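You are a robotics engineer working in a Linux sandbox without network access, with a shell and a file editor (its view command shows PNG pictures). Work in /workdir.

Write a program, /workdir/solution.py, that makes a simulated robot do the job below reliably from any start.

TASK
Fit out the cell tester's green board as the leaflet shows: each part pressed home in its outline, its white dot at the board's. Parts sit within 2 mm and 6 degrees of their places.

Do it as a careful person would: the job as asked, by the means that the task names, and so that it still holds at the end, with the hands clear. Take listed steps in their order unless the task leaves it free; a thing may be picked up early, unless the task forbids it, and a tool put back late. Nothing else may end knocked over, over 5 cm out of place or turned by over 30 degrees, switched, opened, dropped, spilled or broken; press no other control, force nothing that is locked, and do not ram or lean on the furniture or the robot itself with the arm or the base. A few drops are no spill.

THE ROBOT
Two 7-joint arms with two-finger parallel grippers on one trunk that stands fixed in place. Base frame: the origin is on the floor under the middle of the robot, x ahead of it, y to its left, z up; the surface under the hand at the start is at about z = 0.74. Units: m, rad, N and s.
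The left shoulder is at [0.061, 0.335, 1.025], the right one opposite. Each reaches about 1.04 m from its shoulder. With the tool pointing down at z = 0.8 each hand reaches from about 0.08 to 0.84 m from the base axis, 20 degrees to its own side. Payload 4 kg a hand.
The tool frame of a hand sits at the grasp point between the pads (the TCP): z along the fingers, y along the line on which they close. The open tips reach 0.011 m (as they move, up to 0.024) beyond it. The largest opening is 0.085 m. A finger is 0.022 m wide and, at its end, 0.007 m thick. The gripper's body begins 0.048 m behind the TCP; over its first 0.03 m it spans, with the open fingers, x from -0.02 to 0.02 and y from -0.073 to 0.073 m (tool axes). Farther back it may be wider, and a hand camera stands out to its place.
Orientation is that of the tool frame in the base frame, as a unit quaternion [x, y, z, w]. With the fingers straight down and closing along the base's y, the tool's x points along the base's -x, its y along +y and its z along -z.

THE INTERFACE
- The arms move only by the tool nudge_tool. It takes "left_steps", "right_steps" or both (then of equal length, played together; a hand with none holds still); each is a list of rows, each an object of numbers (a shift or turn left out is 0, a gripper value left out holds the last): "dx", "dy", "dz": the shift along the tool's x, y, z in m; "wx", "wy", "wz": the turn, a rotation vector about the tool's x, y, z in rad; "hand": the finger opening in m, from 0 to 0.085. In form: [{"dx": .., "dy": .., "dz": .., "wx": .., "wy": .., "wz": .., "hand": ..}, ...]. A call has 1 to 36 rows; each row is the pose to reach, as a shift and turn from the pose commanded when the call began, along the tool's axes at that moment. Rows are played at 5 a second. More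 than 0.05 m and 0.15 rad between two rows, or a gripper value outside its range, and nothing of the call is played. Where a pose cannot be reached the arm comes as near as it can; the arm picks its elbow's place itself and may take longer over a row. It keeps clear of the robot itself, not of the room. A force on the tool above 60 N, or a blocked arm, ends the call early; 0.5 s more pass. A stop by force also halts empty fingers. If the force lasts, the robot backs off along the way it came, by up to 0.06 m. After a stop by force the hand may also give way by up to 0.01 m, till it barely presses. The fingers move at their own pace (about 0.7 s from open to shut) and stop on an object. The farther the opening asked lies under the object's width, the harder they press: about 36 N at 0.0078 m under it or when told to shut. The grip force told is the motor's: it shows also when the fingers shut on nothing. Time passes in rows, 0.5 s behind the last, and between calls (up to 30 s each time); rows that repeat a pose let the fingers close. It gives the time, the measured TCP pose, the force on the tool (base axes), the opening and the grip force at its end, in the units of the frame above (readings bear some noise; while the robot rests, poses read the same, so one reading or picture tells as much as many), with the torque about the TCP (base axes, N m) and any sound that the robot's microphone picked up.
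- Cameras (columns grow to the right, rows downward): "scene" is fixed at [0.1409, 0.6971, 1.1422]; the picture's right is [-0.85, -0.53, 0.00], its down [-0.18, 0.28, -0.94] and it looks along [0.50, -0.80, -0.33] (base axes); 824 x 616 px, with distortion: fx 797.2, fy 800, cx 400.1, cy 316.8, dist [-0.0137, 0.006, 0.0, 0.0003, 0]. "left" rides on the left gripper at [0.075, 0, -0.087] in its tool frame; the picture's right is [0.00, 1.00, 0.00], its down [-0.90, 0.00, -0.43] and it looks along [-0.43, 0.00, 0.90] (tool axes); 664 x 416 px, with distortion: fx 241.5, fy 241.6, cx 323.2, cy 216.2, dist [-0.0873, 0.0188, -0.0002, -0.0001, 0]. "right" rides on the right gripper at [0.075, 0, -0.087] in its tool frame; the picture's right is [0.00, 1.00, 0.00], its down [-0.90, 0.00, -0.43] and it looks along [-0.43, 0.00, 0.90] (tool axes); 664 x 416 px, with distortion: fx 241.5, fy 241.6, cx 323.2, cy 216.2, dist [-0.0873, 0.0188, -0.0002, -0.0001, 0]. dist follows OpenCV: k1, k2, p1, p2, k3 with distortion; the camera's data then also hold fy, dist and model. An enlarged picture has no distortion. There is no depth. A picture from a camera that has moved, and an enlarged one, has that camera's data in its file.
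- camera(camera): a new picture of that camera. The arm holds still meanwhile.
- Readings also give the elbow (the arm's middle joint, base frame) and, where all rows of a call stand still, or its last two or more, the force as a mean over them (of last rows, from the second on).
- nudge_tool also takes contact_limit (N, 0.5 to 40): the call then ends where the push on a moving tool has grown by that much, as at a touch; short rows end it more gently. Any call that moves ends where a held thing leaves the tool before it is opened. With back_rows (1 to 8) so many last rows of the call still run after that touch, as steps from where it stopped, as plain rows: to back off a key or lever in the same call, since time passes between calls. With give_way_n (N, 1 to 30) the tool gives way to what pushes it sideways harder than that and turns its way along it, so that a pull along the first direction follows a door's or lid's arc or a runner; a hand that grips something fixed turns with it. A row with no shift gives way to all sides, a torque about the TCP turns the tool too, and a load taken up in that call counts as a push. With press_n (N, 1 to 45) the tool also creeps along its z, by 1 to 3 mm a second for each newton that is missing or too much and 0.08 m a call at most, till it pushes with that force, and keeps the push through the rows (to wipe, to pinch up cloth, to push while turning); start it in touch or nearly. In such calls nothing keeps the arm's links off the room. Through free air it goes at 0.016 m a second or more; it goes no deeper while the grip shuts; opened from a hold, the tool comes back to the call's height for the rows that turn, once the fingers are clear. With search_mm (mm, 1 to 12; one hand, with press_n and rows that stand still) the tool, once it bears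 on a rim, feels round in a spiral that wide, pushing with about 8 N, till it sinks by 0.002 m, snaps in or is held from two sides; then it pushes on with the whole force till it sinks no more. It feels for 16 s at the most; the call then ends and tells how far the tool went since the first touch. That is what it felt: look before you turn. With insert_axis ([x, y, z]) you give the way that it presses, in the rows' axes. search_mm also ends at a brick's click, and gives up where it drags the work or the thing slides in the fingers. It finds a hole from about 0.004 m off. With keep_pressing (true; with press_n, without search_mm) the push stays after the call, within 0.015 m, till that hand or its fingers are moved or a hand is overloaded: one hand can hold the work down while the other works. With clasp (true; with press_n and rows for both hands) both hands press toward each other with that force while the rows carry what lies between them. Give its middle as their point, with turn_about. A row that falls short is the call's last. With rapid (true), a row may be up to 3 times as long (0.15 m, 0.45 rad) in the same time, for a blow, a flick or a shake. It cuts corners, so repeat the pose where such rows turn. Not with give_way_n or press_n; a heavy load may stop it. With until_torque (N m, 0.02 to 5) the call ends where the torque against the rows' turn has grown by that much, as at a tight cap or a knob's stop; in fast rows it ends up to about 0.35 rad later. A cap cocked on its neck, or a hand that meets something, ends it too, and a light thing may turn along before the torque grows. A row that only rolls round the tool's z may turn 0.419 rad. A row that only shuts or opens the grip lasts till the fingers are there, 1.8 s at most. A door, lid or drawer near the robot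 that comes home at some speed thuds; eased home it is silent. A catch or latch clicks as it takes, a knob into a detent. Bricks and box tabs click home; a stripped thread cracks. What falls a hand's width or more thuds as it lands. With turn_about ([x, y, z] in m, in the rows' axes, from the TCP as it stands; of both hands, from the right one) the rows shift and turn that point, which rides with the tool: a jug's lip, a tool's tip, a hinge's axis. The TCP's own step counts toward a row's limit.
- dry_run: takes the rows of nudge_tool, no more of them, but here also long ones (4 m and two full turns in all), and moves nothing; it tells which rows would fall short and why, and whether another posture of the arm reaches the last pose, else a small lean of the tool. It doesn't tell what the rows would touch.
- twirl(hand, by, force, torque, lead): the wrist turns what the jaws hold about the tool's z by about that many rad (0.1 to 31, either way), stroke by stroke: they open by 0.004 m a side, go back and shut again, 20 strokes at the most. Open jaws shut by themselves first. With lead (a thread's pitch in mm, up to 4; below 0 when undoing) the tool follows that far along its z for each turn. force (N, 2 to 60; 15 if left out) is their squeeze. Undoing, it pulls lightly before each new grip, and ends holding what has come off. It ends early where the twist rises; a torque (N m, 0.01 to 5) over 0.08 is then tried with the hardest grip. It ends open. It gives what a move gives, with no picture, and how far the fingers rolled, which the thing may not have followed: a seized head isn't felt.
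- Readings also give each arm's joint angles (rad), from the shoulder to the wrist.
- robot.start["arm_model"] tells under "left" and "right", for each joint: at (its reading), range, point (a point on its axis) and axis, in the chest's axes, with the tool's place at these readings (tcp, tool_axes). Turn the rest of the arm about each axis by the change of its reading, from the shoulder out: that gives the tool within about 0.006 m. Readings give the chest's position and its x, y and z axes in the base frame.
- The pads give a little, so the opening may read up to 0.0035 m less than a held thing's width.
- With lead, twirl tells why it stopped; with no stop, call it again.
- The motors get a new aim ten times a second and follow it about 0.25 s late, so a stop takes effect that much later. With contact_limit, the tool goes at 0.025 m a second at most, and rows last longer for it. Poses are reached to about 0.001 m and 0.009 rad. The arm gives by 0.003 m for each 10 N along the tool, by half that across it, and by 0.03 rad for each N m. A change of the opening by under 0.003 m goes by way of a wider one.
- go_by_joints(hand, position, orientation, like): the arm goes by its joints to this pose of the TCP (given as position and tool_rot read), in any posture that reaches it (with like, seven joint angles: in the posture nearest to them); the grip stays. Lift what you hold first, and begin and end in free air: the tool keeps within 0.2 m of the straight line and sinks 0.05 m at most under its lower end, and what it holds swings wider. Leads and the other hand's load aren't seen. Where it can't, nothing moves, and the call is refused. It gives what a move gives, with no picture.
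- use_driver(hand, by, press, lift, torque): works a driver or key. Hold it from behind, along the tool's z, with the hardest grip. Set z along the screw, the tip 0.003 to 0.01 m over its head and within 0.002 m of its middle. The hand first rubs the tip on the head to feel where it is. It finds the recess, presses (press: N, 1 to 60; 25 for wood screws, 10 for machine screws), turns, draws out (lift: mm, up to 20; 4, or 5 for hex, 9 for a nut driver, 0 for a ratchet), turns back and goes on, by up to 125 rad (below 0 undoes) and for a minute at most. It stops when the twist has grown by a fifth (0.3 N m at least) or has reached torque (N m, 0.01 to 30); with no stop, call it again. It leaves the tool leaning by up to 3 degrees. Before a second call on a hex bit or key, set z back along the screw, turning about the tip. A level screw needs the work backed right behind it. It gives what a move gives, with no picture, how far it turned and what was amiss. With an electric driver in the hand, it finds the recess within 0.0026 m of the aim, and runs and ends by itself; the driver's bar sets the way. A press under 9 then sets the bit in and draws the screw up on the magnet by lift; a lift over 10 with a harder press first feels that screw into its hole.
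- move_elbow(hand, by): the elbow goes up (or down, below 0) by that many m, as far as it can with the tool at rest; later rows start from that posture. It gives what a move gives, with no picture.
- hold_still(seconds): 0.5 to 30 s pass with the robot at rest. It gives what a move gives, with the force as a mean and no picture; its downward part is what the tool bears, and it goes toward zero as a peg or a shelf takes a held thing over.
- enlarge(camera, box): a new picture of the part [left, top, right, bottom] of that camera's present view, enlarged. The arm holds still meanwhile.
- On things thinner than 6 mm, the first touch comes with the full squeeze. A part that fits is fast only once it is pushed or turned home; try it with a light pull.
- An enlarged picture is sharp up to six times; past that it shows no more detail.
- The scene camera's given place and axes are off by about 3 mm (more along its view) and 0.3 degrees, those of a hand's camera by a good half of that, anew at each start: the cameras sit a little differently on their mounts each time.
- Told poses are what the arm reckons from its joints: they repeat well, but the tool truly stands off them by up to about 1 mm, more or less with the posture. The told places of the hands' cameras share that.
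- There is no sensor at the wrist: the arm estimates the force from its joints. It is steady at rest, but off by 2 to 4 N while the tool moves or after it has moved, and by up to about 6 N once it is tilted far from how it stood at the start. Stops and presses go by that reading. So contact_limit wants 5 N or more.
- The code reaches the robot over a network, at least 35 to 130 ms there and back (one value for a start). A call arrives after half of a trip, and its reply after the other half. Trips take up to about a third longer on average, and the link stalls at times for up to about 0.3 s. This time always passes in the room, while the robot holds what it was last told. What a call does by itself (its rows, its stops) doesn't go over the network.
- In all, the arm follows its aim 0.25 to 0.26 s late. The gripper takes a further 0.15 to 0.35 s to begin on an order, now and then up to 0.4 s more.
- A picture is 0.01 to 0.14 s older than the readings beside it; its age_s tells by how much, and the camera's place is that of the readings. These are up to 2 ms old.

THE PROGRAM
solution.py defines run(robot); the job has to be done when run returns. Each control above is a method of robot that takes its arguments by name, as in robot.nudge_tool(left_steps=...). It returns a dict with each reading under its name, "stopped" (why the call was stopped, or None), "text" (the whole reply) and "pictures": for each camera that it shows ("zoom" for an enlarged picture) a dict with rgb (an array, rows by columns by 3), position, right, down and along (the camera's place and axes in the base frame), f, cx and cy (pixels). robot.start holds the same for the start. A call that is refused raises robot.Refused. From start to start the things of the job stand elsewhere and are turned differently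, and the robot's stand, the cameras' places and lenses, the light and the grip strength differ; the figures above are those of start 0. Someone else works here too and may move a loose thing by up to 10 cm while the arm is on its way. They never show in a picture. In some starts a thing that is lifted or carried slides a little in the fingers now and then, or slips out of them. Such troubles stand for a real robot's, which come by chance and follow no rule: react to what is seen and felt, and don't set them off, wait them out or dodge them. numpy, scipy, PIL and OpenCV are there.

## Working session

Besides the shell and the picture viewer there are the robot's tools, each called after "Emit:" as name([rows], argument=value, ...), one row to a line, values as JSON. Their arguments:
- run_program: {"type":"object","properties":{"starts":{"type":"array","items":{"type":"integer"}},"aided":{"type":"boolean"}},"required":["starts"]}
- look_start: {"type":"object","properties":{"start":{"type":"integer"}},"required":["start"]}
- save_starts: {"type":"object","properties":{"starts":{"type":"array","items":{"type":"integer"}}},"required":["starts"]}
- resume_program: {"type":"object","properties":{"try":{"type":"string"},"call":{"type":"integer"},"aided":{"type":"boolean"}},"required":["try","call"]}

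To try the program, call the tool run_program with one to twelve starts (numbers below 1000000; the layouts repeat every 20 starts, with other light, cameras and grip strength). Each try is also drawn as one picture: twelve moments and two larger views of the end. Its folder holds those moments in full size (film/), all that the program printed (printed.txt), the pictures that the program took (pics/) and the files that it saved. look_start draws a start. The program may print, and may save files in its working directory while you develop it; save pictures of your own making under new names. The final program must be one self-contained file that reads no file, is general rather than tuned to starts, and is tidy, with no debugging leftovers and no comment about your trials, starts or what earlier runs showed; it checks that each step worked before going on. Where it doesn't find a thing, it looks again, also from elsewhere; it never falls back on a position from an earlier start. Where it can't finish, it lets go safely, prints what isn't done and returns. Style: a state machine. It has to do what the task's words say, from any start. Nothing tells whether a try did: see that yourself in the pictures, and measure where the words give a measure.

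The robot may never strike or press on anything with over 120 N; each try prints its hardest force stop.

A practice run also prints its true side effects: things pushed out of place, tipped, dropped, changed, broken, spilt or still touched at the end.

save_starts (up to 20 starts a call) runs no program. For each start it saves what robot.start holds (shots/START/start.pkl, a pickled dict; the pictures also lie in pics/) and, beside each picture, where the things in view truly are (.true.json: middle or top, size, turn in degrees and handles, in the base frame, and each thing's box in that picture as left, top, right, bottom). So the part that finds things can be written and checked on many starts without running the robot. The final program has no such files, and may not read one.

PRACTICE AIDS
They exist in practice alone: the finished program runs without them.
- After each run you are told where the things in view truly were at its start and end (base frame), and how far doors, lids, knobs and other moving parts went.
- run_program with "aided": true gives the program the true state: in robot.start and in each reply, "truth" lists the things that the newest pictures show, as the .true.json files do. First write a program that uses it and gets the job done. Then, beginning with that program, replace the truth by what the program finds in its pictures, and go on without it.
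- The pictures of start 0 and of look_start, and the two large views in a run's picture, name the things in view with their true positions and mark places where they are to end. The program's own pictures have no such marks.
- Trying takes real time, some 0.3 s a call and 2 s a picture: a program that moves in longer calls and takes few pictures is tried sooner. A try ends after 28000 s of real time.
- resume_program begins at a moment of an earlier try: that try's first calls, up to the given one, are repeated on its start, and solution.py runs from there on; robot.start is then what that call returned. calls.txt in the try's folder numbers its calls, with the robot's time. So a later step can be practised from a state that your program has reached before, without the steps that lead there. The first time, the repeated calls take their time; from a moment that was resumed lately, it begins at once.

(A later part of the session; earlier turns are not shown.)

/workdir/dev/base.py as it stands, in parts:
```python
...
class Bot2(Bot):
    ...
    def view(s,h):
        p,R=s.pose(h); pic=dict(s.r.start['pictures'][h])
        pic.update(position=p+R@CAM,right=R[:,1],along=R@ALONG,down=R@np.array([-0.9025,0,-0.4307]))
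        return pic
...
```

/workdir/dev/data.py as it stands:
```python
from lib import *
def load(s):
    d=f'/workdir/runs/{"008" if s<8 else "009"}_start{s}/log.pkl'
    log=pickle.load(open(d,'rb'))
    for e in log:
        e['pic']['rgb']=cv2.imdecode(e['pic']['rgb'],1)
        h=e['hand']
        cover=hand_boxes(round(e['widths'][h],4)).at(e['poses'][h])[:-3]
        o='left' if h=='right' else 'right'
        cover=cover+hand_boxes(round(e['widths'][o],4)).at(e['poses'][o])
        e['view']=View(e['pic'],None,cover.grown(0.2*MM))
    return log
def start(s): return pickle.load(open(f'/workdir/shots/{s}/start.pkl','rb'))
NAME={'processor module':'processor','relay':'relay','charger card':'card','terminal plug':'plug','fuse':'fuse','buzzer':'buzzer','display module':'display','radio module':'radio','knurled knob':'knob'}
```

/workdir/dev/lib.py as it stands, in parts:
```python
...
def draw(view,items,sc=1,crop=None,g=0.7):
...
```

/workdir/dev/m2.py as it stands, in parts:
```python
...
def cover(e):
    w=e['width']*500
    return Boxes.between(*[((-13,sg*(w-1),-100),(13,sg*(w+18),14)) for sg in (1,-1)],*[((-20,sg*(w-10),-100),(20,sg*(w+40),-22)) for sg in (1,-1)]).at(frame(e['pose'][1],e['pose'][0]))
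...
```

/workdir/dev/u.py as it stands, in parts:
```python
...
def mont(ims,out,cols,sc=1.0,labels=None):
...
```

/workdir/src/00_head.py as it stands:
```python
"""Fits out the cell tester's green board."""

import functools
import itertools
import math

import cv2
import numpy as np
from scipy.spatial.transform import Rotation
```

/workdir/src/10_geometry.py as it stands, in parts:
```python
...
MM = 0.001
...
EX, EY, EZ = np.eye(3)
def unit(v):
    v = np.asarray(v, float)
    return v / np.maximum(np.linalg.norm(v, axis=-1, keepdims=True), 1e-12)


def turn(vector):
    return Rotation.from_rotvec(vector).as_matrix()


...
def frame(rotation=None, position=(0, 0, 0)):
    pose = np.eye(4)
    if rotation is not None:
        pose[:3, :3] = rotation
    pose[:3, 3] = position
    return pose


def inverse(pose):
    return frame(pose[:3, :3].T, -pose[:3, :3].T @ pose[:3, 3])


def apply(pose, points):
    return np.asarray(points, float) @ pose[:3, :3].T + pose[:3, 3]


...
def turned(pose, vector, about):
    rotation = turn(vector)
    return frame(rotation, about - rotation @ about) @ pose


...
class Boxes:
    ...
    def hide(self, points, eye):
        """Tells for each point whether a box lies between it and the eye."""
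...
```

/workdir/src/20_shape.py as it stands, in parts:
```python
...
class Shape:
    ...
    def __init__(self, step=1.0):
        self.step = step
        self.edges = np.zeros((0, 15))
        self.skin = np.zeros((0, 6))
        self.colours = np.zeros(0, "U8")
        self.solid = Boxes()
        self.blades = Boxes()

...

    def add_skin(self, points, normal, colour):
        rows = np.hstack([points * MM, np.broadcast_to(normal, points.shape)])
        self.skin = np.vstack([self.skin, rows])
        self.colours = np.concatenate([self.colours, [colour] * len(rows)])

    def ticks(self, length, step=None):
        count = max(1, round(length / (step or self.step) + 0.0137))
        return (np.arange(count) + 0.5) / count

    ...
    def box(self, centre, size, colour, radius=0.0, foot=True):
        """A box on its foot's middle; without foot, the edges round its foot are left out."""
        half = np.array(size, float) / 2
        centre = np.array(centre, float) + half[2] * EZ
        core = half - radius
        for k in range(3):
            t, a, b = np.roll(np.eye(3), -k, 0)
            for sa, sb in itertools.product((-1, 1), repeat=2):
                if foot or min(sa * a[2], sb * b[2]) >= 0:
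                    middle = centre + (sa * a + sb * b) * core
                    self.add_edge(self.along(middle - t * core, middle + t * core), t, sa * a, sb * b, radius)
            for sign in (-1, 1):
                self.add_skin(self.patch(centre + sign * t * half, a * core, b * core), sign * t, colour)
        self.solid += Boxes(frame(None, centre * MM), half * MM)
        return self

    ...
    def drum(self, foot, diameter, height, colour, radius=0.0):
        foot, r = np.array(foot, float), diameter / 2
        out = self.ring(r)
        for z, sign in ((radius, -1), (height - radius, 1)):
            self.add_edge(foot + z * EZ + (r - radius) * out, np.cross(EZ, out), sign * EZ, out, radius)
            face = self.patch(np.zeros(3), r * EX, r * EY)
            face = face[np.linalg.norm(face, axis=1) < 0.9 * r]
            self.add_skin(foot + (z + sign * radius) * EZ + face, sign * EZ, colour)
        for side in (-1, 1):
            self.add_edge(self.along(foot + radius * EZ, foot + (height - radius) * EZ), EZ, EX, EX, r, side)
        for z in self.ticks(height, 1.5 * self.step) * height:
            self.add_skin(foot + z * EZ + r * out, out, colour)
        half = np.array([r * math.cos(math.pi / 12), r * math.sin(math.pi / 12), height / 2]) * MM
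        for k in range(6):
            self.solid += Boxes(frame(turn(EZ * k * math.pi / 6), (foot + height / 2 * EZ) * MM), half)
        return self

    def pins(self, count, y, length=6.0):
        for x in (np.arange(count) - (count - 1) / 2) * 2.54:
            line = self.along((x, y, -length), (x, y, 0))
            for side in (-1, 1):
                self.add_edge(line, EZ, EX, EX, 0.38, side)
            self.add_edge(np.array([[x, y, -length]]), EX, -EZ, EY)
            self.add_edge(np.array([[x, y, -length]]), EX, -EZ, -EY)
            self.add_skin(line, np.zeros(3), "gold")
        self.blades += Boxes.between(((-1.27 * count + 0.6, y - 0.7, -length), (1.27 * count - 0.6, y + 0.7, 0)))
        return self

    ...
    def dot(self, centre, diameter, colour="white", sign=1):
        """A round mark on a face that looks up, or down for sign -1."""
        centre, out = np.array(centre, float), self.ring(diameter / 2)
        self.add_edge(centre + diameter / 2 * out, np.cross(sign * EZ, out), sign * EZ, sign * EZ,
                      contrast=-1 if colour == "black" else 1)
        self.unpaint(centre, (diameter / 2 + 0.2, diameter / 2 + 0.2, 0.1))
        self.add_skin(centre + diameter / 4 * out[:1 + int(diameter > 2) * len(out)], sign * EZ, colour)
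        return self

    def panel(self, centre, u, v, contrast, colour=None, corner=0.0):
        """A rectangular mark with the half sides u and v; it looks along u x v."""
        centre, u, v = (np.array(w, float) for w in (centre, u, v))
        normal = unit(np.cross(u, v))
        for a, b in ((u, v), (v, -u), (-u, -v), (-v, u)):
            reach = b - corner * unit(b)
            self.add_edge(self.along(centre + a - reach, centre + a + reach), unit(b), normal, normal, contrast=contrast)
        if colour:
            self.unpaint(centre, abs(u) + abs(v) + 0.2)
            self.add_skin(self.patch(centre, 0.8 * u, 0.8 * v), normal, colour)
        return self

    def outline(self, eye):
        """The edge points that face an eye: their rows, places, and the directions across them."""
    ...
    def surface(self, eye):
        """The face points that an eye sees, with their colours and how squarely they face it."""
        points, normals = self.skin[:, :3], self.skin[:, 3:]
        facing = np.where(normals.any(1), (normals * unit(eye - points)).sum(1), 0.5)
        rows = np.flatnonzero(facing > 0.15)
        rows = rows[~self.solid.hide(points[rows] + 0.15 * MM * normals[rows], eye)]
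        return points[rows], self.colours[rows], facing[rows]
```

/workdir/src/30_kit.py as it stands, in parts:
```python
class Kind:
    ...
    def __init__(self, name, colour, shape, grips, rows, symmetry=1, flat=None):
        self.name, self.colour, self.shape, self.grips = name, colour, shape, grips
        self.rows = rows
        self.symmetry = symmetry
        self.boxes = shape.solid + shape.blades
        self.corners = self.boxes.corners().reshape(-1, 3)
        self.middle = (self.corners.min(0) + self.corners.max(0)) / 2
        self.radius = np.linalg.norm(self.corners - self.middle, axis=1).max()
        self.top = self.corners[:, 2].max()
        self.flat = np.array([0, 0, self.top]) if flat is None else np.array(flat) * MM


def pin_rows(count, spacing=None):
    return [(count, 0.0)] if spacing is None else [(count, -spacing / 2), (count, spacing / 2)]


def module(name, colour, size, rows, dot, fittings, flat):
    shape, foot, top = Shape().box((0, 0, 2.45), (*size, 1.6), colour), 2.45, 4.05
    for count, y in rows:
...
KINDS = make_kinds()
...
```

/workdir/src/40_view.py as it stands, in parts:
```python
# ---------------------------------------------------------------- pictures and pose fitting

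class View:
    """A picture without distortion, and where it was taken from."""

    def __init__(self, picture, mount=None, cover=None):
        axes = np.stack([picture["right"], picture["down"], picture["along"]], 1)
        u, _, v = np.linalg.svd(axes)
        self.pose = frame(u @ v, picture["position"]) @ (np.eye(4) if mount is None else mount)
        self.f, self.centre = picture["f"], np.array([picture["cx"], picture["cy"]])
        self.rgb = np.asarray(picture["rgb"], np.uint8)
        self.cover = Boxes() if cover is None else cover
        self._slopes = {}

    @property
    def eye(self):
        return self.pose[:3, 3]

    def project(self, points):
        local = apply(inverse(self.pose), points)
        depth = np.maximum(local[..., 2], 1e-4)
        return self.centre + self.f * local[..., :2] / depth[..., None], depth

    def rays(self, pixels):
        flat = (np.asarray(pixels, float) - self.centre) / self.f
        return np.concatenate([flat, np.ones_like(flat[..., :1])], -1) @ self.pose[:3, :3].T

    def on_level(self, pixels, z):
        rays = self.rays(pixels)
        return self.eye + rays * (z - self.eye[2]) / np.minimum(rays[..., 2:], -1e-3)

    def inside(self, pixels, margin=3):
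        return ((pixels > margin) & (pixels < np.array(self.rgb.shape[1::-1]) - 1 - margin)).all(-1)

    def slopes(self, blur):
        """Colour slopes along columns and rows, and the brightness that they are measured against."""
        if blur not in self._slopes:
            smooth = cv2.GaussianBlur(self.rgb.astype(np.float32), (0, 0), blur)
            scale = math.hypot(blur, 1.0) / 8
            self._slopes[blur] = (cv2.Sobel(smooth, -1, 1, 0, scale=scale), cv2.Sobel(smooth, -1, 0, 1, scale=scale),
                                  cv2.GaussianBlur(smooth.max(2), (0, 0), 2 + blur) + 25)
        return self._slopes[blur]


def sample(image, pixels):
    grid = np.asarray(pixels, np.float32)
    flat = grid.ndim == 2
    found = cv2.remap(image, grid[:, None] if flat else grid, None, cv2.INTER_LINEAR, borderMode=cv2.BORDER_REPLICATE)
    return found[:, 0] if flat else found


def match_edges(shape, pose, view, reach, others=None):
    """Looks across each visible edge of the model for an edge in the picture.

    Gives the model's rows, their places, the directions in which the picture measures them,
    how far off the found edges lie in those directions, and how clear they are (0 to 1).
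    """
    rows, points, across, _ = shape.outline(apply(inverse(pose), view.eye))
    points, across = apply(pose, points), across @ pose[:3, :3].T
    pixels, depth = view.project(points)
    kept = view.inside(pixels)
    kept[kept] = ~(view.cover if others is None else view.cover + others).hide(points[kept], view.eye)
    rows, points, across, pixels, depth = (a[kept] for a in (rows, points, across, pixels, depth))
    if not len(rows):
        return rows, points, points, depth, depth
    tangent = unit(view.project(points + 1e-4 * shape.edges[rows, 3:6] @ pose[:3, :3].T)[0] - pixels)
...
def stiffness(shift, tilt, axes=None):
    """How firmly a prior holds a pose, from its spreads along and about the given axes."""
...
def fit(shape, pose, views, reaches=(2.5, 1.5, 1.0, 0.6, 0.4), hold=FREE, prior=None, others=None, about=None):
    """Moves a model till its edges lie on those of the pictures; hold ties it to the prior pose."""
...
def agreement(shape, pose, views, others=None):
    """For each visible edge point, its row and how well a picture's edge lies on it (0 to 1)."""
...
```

View /workdir/v/a.png

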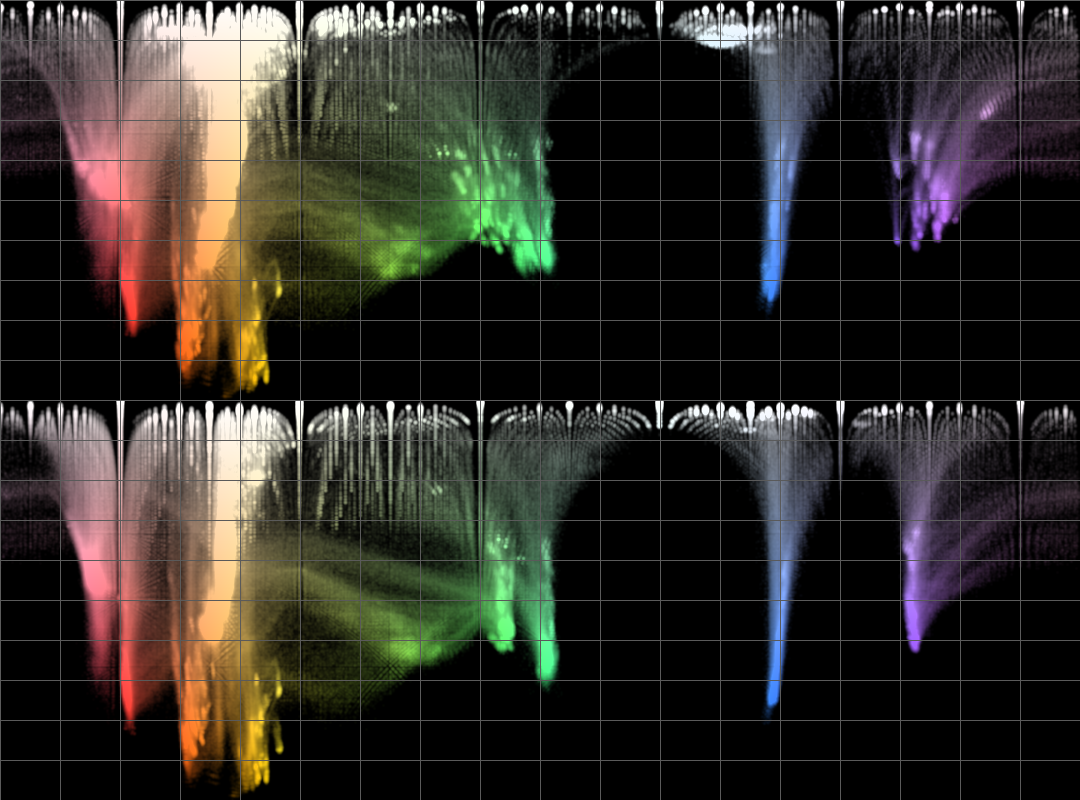

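```bash
cd /workdir && python - <<'E'
import re
s=open('src/40_view.py').read()
s=s.replace('''# ---------------------------------------------------------------- pictures and pose fitting

class View:
    """A picture without distortion, and where it was taken from."""

    def __init__(self, picture, mount=None, cover=None):''','''# ---------------------------------------------------------------- pictures and pose fitting

# Hue and its tolerance in degrees, and the least saturation, once the colour cast is taken out.
PAINTS = {"red": (3, 7, 0.42), "orange": (22, 7, 0.6), "yellow": (47, 9, 0.62), "green": (126, 10, 0.27),
          "board": (143, 10, 0.25), "blue": (218, 16, 0.28), "purple": (266, 18, 0.2), "pink": (351, 8, 0.25)}


def ramp(values, middle, half_width):
    return np.clip(0.5 + (values - middle) / (2 * half_width), 0, 1)


def colour_gain(views):
    """The gain for each colour channel that makes the greys of these pictures neutral."""
    colours = np.concatenate([cv2.blur(view.rgb, (4, 4))[::4, ::4].reshape(-1, 3) for view in views]).astype(float)
    colours = colours[(colours.min(1) > 40) & (colours.max(1) < 245)]
    casts, cast = np.log(colours / colours[:, 1:2]), np.array([0.04, 0, -0.04])
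    for radius in (0.18, 0.12, 0.08, 0.06):
        grey = np.linalg.norm(casts - cast, axis=1) < radius
        cast = np.median(casts[grey], 0) if grey.any() else cast
    return np.exp(-cast)


class View:
    """A picture without distortion, where it was taken from, and the boxes that may hide things in it."""

    def __init__(self, picture, mount=None, cover=None, gain=1.0):''')
s=s.replace('''        self._slopes = {}
''','''        self.gain = gain
        self._slopes, self._tints = {}, {}
''')
s=s.replace('''        return self._slopes[blur]
''','''        return self._slopes[blur]

    def likeness(self, colour):
        """For each pixel, how much it looks like a colour (0 to 1)."""
        if not self._tints:
            smooth = cv2.GaussianBlur(self.rgb.astype(np.float32), (0, 0), 0.8) * np.float32(self.gain)
            self._tints["hsv"] = cv2.split(cv2.cvtColor(smooth, cv2.COLOR_RGB2HSV))
        if colour not in self._tints:
            hue, saturation, value = self._tints["hsv"]
            if colour in PAINTS:
                middle, tolerance, least = PAINTS[colour]
                found = ramp(-abs((hue - middle + 180) % 360 - 180), -tolerance, 0.35 * tolerance)
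                found = found * ramp(saturation, least, 0.07) * ramp(value, 22, 8)
            elif colour == "black":
                found = ramp(-value / np.percentile(value[::4, ::4], 70), -0.52, 0.15) * ramp(-saturation * value, -30, 10)
            elif colour == "white":
                found = ramp(value / np.percentile(value[::4, ::4], 50), 0.75, 0.2) * ramp(-saturation, -0.33, 0.1)
            elif colour in ("grey", "metal"):
                found = ramp(-saturation, -0.3, 0.1)
            else:
                found = np.full_like(value, 0.5)
            self._tints[colour] = found.astype(np.float32)
        return self._tints[colour]
''')
open('src/40_view.py','w').write(s)

s=open('src/20_shape.py').read()
s=s.replace("self.skin = np.zeros((0, 6))","self.skin = np.zeros((0, 7))")
s=s.replace('''    def add_skin(self, points, normal, colour):
        rows = np.hstack([points * MM, np.broadcast_to(normal, points.shape)])''','''    def add_skin(self, points, normal, colour, area):
        rows = np.hstack([points * MM, np.broadcast_to(normal, points.shape), np.full((len(points), 1), area / len(points))])''')
s=s.replace("sign * t, colour)\n","sign * t, colour,\n                              4 * (a @ half) * (b @ half))\n")
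s=s.replace("sign * EZ + face, sign * EZ, colour)","XX")
s=s.replace("* EZ + face, sign * EZ, colour)","* EZ + face, sign * EZ, colour, math.pi * r * r)")
s=s.replace('''        for z in self.ticks(height, 1.5 * self.step) * height:
            self.add_skin(foot + z * EZ + r * out, out, colour)''','''        levels = self.ticks(height, 1.5 * self.step) * height
        for z in levels:
            self.add_skin(foot + z * EZ + r * out, out, colour, math.pi * diameter * height / len(levels))''')
s=s.replace('''            self.add_skin(line, np.zeros(3), "gold")\n''','')
s=s.replace("self.add_skin(centre + diameter / 4 * out[:1 + int(diameter > 2) * len(out)], sign * EZ, colour)","self.add_skin(centre + diameter / 5 * out, sign * EZ, colour, diameter ** 2)")
s=s.replace("0.8 * u, 0.8 * v), normal, colour)","0.8 * u, 0.8 * v), normal, colour, 4 * np.linalg.norm(np.cross(u, v)))")
s=s.replace('''        """The face points that an eye sees, with their colours and how squarely they face it."""
        points, normals = self.skin[:, :3], self.skin[:, 3:]
        facing = np.where(normals.any(1), (normals * unit(eye - points)).sum(1), 0.5)
        rows = np.flatnonzero(facing > 0.15)''','''        """The face points that an eye sees, with their colours and the areas that they show it, in mm2."""
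        points, normals = self.skin[:, :3], self.skin[:, 3:6]
        facing = (normals * unit(eye - points)).sum(1)
        rows = np.flatnonzero(facing > 0.05)''')
s=s.replace("return points[rows], self.colours[rows], facing[rows]","return points[rows], self.colours[rows], facing[rows] * self.skin[rows, 6]")
open('src/20_shape.py','w').write(s)
E
sed -i 's/^import numpy as np/import numpy as np\nfrom scipy import sparse/' src/00_head.py
cat > src/45_search.py <<'E'
# ---------------------------------------------------------------- recognising parts

EDGE_WORTH = 1.6
EDGE_PAR = 0.4


def axes_along(z, x=(0.37, 0.48, 0.8)):
    """Axes with the given z, and with x as near to the given one as can be."""
    z = unit(z)
    y = unit(np.cross(z, x))
    return np.stack([np.cross(y, z), y, z], 1)


def judge(kind, pose, view, others=None):
    """How well a pose explains a picture: the sum of its evidence, and its share of edges and of colour."""
    rows, marks = agreement(kind.shape, pose, [view], others)
    points, colours, areas = kind.shape.surface(apply(inverse(pose), view.eye))
    points = apply(pose, points)
    pixels = view.project(points)[0]
    seen = view.inside(pixels) & ~(view.cover if others is None else view.cover + others).hide(points, view.eye)
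    if not len(rows) or not seen.any():
        return -math.inf, 0.0, 0.0
    likeness = np.zeros(len(points))
    for colour in set(colours[seen]):
        chosen = seen & (colours == colour)
        likeness[chosen] = sample(view.likeness(colour), pixels[chosen])
    weights = areas * seen * np.where(colours == "white", 3, np.isin(colours, [kind.colour, "black"]))
    par = np.where(colours == "grey", 0.9, 0.5)
    evidence = weights @ (likeness - par) + EDGE_WORTH * kind.shape.step * (marks - EDGE_PAR).sum()
    return evidence, marks.mean(), weights @ likeness / max(weights.sum(), 1e-6)


class Gallery:
    """How a kind of part looks from all sides, as coarse templates of colours and edges."""

    REACH, PLAY, SLANTS, DISTANCE = 16, 6, 6, 0.2

    def __init__(self, kind, sides=200, rolls=48):
        self.kind = kind
        self.cell = kind.radius / (self.REACH - 2.5)
        self.colours = sorted({kind.colour, "black"} & set(kind.shape.colours))
        width = 2 * self.REACH + 1
        heights = 1 - (np.arange(sides) + 0.5) * 2 / sides
        bearings = np.arange(sides) * math.pi * (3 - math.sqrt(5))
        eyes = np.stack([np.cos(bearings), np.sin(bearings), 0 * heights], 1) * np.sqrt(1 - heights ** 2)[:, None] + heights[:, None] * EZ
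        if kind.symmetry == 0:
            eyes = [turn(EY * angle) @ EZ for angle in np.linspace(0.03, math.pi - 0.03, 19)]
        spins = np.exp(2j * math.pi * np.arange(rolls) / rolls)[:, None]
        blocks, self.rotations = [], []
        for eye in eyes:
            camera = frame(axes_along(-eye), kind.middle + self.DISTANCE * eye)
            _, edge, across, _ = kind.shape.outline(camera[:3, 3])
            skin, colours, areas = kind.shape.surface(camera[:3, 3])
            kept = np.isin(colours, self.colours)
            local = apply(inverse(camera), np.vstack([edge, skin[kept]]))
            flat = (local[:, 0] + 1j * local[:, 1]) * self.DISTANCE / local[:, 2] / self.cell * spins
            slant = np.angle(across @ camera[:3, :2] @ (1, 1j) * spins) / math.pi * self.SLANTS
            layer = self.SLANTS + np.searchsorted(self.colours, colours[kept])
            layer = np.hstack([np.round(slant) % self.SLANTS, np.broadcast_to(layer, (rolls, len(layer)))])
            cells = (layer * width + np.round(flat.imag) + self.REACH) * width + np.round(flat.real) + self.REACH
            weights = np.concatenate([np.full(len(edge), EDGE_WORTH * kind.shape.step), areas[kept]]).astype(np.float32)
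            blocks.append(sparse.csr_matrix(
                (np.tile(weights, rolls), (np.repeat(np.arange(rolls), len(weights)), cells.ravel().astype(int))),
                shape=(rolls, (self.SLANTS + len(self.colours)) * width ** 2)))
            self.rotations += [turn(EZ * np.angle(spin)) @ camera[:3, :3].T for spin in spins[:, 0]]
        self.templates = sparse.vstack(blocks, "csr")

    def layers(self, view, patch):
        """The evidence for edges and colours on a grid that faces the camera."""
        fine = 3
        steps = (np.arange(fine * (2 * (self.REACH + self.PLAY) + 1)) - fine * (self.REACH + self.PLAY) - 1) * self.cell / fine
        points = apply(patch, np.stack([*np.meshgrid(steps, steps), np.zeros((len(steps),) * 2)], 2))
        pixels = view.project(points)[0]
        picture = cv2.GaussianBlur(sample(view.rgb, pixels).astype(np.float32), (0, 0), 0.8)
        du, dv = (cv2.Sobel(picture, -1, *order, scale=0.16) for order in ((1, 0), (0, 1)))
        level = cv2.GaussianBlur(picture.max(2), (0, 0), 3) + 25
        layers = []
        for angle in np.arange(self.SLANTS) * math.pi / self.SLANTS:
            c, s = math.cos(angle), math.sin(angle)
            strength = np.maximum(np.linalg.norm(c * du + s * dv, axis=2) - np.linalg.norm(c * dv - s * du, axis=2), 0) / level
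            layers.append(cv2.GaussianBlur(cv2.dilate(strength ** 2 / (strength ** 2 + 0.05 ** 2), np.ones((2, 2))), (0, 0), 1.5) - 0.3)
        for colour in self.colours:
            layers.append(cv2.blur(sample(view.likeness(colour), pixels), (fine, fine)) - (0.9 if colour == "grey" else 0.5))
        points, pixels = points[1::fine, 1::fine], pixels[1::fine, 1::fine]
        seen = view.inside(pixels) & ~view.cover.hide(points.reshape(-1, 3), view.eye).reshape(pixels.shape[:2])
        return np.stack(layers)[:, 1::fine, 1::fine] * seen

    def guesses(self, view, point, count):
        """The best distinct poses with their middles near a point."""
        patch = frame(axes_along(point - view.eye), point)
        play = 2 * self.PLAY + 1
        windows = np.lib.stride_tricks.sliding_window_view(self.layers(view, patch), (play, play), (1, 2))
        scores = self.templates @ windows.reshape(-1, play ** 2).astype(np.float32)
        found = []
        for row in np.argsort(-scores.max(1))[:40 * count]:
            v, u = np.array(divmod(scores[row].argmax(), play)) - self.PLAY
            rotation = patch[:3, :3] @ self.rotations[row]
            pose = frame(rotation, apply(patch, (u * self.cell, v * self.cell, 0)) - rotation @ self.kind.middle)
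            if len(found) < count and all(self.kind.angle(pose, other) > 0.36 for other in found):
                found.append(pose)
        return found


gallery = functools.lru_cache(None)(Gallery)


def refine(kind, pose, view, reaches):
    """Fits a pose that is known only roughly, but for its distance from the camera."""
    middle = apply(pose, kind.middle)
    hold = stiffness((0.01, 0.01, 0.002), 0.15, axes_along(middle - view.eye))
    return fit(kind.shape, pose, [view], reaches, hold, about=middle)


def recognise(kind, view, point, count=10):
    """Poses in which a part near a point may be seen in a picture, the best first, each with its judgement."""
    scale = max(1.0, kind.radius / 0.02)
    poses = [refine(kind, pose, view, (1.8 * scale, 1.2 * scale, 0.8)) for pose in gallery(kind).guesses(view, point, count)]
    poses = sorted(poses, key=lambda pose: -judge(kind, pose, view)[0])[:3]
    body = kind.shape.solid.poses[0, :3, 3]
    poses += [refine(kind, poses[0] @ turned(np.eye(4), math.pi * axis, body), view, (1.5, 0.8)) for axis in np.eye(3)]
    poses = [refine(kind, pose, view, (1.2, 0.8, 0.5, 0.4)) for pose in poses]
    return sorted(((judge(kind, pose, view), pose) for pose in poses), key=lambda found: -found[0][0])


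E
python - <<'E'
s=open('/workdir/src/30_kit.py').read()
s=s.replace('''        self.flat = np.array([0, 0, self.top]) if flat is None else np.array(flat) * MM
''','''        self.flat = np.array([0, 0, self.top]) if flat is None else np.array(flat) * MM

    def angle(self, a, b):
        """The angle between two poses, less what the part's symmetry hides."""
        between = a[:3, :3].T @ b[:3, :3]
        across = between[0, 0] + between[1, 1]
        across = {0: 1 + between[2, 2], 1: across, 2: abs(across)}[self.symmetry]
        return math.acos(np.clip((across + between[2, 2] - 1) / 2, -1, 1))
''')
open('/workdir/src/30_kit.py','w').write(s)
s=open('/workdir/dev/data.py').read()
s=s.replace("    return log\n","""    for h in ('left','right'):
        g=colour_gain([e['view'] for e in log if e['hand']==h and e['what']=='tile'])
        for e in log:
            if e['hand']==h: e['view'].gain=g
    return log
""")
open('/workdir/dev/data.py','w').write(s)
E
cat > dev/t2.py <<'E'
from data import *
import time,sys
want=sys.argv[1].split(',')
rng=np.random.default_rng(0); ims=[];lab=[]
for s in range(20):
    for e in load(s):
        if e['what']!='part' or NAME.get(e['part']['name']) not in want: continue
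        k=KINDS[NAME[e['part']['name']]]; t=e['part']; v=e['view']; c=np.array(t['centre'])
        t0=time.time(); gallery(k); t1=time.time()
        p=v.on_level(v.project(c+rng.normal(size=3)*1.5*MM)[0],0.75)
        r=recognise(k,v,p); (sc,ed,co),P=r[0]
        alt=[x for x in r if k.angle(x[1],P)>0.5]
        m=apply(P,k.middle); tilt=np.degrees(np.arccos(P[2,2])); yaw=np.degrees(np.arctan2(P[1,0],P[0,0]))
        dy=(yaw-t['yaw']+180)%360-180
        if k.symmetry==2: dy=(dy+90)%180-90
        if k.symmetry==0 or k.name=='buzzer': dy=0
        bad=np.linalg.norm(m-c)>0.007 or abs(tilt-t['tilt'])>6 or abs(dy)>6
        if bad or '-v' in sys.argv: print(s,k.name,f'sc {sc:.0f} ed {ed:.2f} co {co:.2f} margin {sc-alt[0][0][0] if alt else 999:.0f} d',(m-c)*1e3,f'tilt {tilt:.0f}/{t["tilt"]} dyaw {dy:.0f} t {t1-t0:.1f} {time.time()-t1:.2f}','BAD' if bad else '')
        if bad or '-p' in sys.argv:
            ims.append(draw(v,[(k.shape,P)],1,(300,300))); lab.append(f'{s} {k.name} {sc:.0f}')
if ims: mont(ims[:24],'v/a.png',6,1,lab)
print(len(ims))
E
python dev/t2.py plug -v
```

```text
0 plug sc 203 ed 0.87 co 0.65 margin 94 d [ 0.35 -4.36 -1.47] tilt 90/90 dyaw 0 t 0.5 0.27 
0 plug sc 309 ed 0.91 co 1.00 margin 180 d [ 0.38 -2.7  -1.39] tilt 0/0 dyaw -0 t 0.0 0.28 
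1 plug sc 228 ed 0.82 co 0.81 margin 53 d [ 1.19 -2.78 -0.14] tilt 90/90 dyaw -0 t 0.0 0.25 
1 plug sc 303 ed 0.79 co 0.94 margin 89 d [ 0.8  -0.52  0.9 ] tilt 90/90 dyaw 1 t 0.0 0.31 
2 plug sc 220 ed 0.78 co 0.73 margin 78 d [-1.05  1.91  4.2 ] tilt 89/90 dyaw -0 t 0.0 0.27 
2 plug sc 230 ed 0.86 co 0.63 margin 63 d [-1.43 -0.4   1.24] tilt 90/90 dyaw -0 t 0.0 0.28 
3 plug sc 193 ed 0.88 co 0.56 margin 52 d [-0.86  1.76  0.44] tilt 90/90 dyaw -0 t 0.0 0.27 
3 plug sc 245 ed 0.88 co 1.00 margin 71 d [-0.86  1.75  0.29] tilt 91/90 dyaw 1 t 0.0 0.25 
3 plug sc 185 ed 0.85 co 0.53 margin 114 d [-2.28 -0.03 -0.25] tilt 91/90 dyaw 0 t 0.0 0.28 
3 plug sc 228 ed 0.82 co 0.89 margin 72 d [ 0.11  0.84 -2.81] tilt 91/90 dyaw 1 t 0.0 0.26 
4 plug sc 242 ed 0.86 co 1.00 margin 60 d [-0.8  -1.55 -0.4 ] tilt 89/90 dyaw 0 t 0.0 0.26 
4 plug sc 319 ed 0.86 co 0.96 margin 130 d [-0.46 -0.36  0.49] tilt 90/90 dyaw -0 t 0.0 0.28 
5 plug sc 303 ed 0.83 co 0.85 margin 50 d [ 0.43 -4.43  0.52] tilt 89/90 dyaw 1 t 0.0 0.28 
5 plug sc 153 ed 0.81 co 0.54 margin 52 d [-0.08 -3.24  1.18] tilt 90/90 dyaw -0 t 0.0 0.26 
6 plug sc 198 ed 0.84 co 0.56 margin 107 d [-1.66  1.47  0.84] tilt 91/90 dyaw 0 t 0.0 0.28 
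6 plug sc 151 ed 0.70 co 0.63 margin 14 d [-3.98  0.06  0.95] tilt 89/90 dyaw 1 t 0.0 0.26 
6 plug sc 188 ed 0.83 co 0.59 margin 61 d [-2.15 -0.72  7.22] tilt 90/90 dyaw -1 t 0.0 0.27 BAD
7 plug sc 266 ed 0.81 co 0.99 margin 34 d [ 1.95 -0.24  1.54] tilt 88/90 dyaw -0 t 0.0 0.27 
7 plug sc 242 ed 0.80 co 0.97 margin 40 d [-0.32 -3.22 -4.72] tilt 91/90 dyaw -0 t 0.0 0.27 
8 plug sc 277 ed 0.89 co 0.91 margin 67 d [ 1.79 -1.86 -0.11] tilt 90/90 dyaw -0 t 0.0 0.26 
8 plug sc 223 ed 0.86 co 0.63 margin 102 d [-1.83  0.73  0.01] tilt 90/90 dyaw -0 t 0.0 0.26 
9 plug sc 267 ed 0.82 co 0.84 margin 102 d [ 1.33 -1.71 -0.07] tilt 90/90 dyaw 0 t 0.0 0.28 
9 plug sc 221 ed 0.77 co 0.77 margin 63 d [-2.2   1.37  2.87] tilt 90/90 dyaw -0 t 0.0 0.28 
10 plug sc 216 ed 0.89 co 0.70 margin 144 d [-0.43 -1.25 -0.44] tilt 0/0 dyaw 1 t 0.0 0.25 
10 plug sc 190 ed 0.75 co 0.70 margin 42 d [ 1.9  -0.02  3.15] tilt 90/90 dyaw 0 t 0.0 0.26 
11 plug sc 116 ed 0.72 co 0.53 margin 30 d [-0.12  3.31 -0.87] tilt 89/90 dyaw -1 t 0.0 0.26 
11 plug sc 156 ed 0.85 co 0.62 margin 78 d [ 2.1  -0.97 -0.17] tilt 90/90 dyaw 0 t 0.0 0.26 
11 plug sc 201 ed 0.84 co 0.66 margin 52 d [ 2.1  -0.72 -1.39] tilt 90/90 dyaw -0 t 0.0 0.28 
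12 plug sc 279 ed 0.91 co 0.82 margin 72 d [-0.08  0.14  0.64] tilt 90/90 dyaw -0 t 0.0 0.28 
12 plug sc 245 ed 0.82 co 0.83 margin 72 d [2.28 1.58 0.23] tilt 91/90 dyaw -0 t 0.0 0.26 
13 plug sc 151 ed 0.85 co 0.55 margin 22 d [-1.14  1.56 -1.14] tilt 90/90 dyaw -0 t 0.0 0.27 
13 plug sc 147 ed 0.77 co 0.55 margin 63 d [ 0.85 -0.59  3.09] tilt 91/90 dyaw -1 t 0.0 0.27 
13 plug sc 226 ed 0.82 co 0.65 margin 53 d [-0.39  0.88  2.49] tilt 90/90 dyaw 0 t 0.0 0.29 
14 plug sc 287 ed 0.83 co 0.92 margin 59 d [-1.38 -1.16  2.84] tilt 90/91 dyaw -0 t 0.0 0.29 
14 plug sc 235 ed 0.81 co 0.70 margin 54 d [-0.06  3.86  1.68] tilt 90/90 dyaw 1 t 0.0 0.27 
15 plug sc 205 ed 0.78 co 0.81 margin 43 d [-3.46 -1.06  1.26] tilt 87/90 dyaw 1 t 0.0 0.26 
15 plug sc 211 ed 0.90 co 0.63 margin 110 d [ 0.63  0.7  -1.85] tilt 90/90 dyaw -0 t 0.0 0.25 
16 plug sc 205 ed 0.87 co 0.54 margin 63 d [-0.81  2.99  2.74] tilt 91/90 dyaw 1 t 0.0 0.26 
16 plug sc 249 ed 0.79 co 0.75 margin 55 d [ 0.12 -3.21 -4.19] tilt 90/90 dyaw 0 t 0.0 0.27 
17 plug sc 323 ed 0.88 co 1.00 margin 54 d [0.98 1.69 0.29] tilt 89/90 dyaw 1 t 0.0 0.26 
17 plug sc 251 ed 0.74 co 0.81 margin 40 d [-1.02 -1.97  0.65] tilt 98/99 dyaw 1 t 0.0 0.28 
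18 plug sc 262 ed 0.88 co 0.77 margin 66 d [0.5  0.12 0.63] tilt 90/90 dyaw 0 t 0.0 0.27 
18 plug sc 188 ed 0.66 co 0.78 margin 58 d [2.53 2.13 3.87] tilt 45/44 dyaw -0 t 0.0 0.26 
19 plug sc 298 ed 0.91 co 0.99 margin 20 d [ 1.35  0.32 -3.25] tilt 90/90 dyaw -0 t 0.0 0.26 
19 plug sc 225 ed 0.83 co 0.72 margin 68 d [-0.24  0.34  6.09] tilt 90/90 dyaw 0 t 0.0 0.26 
1
```

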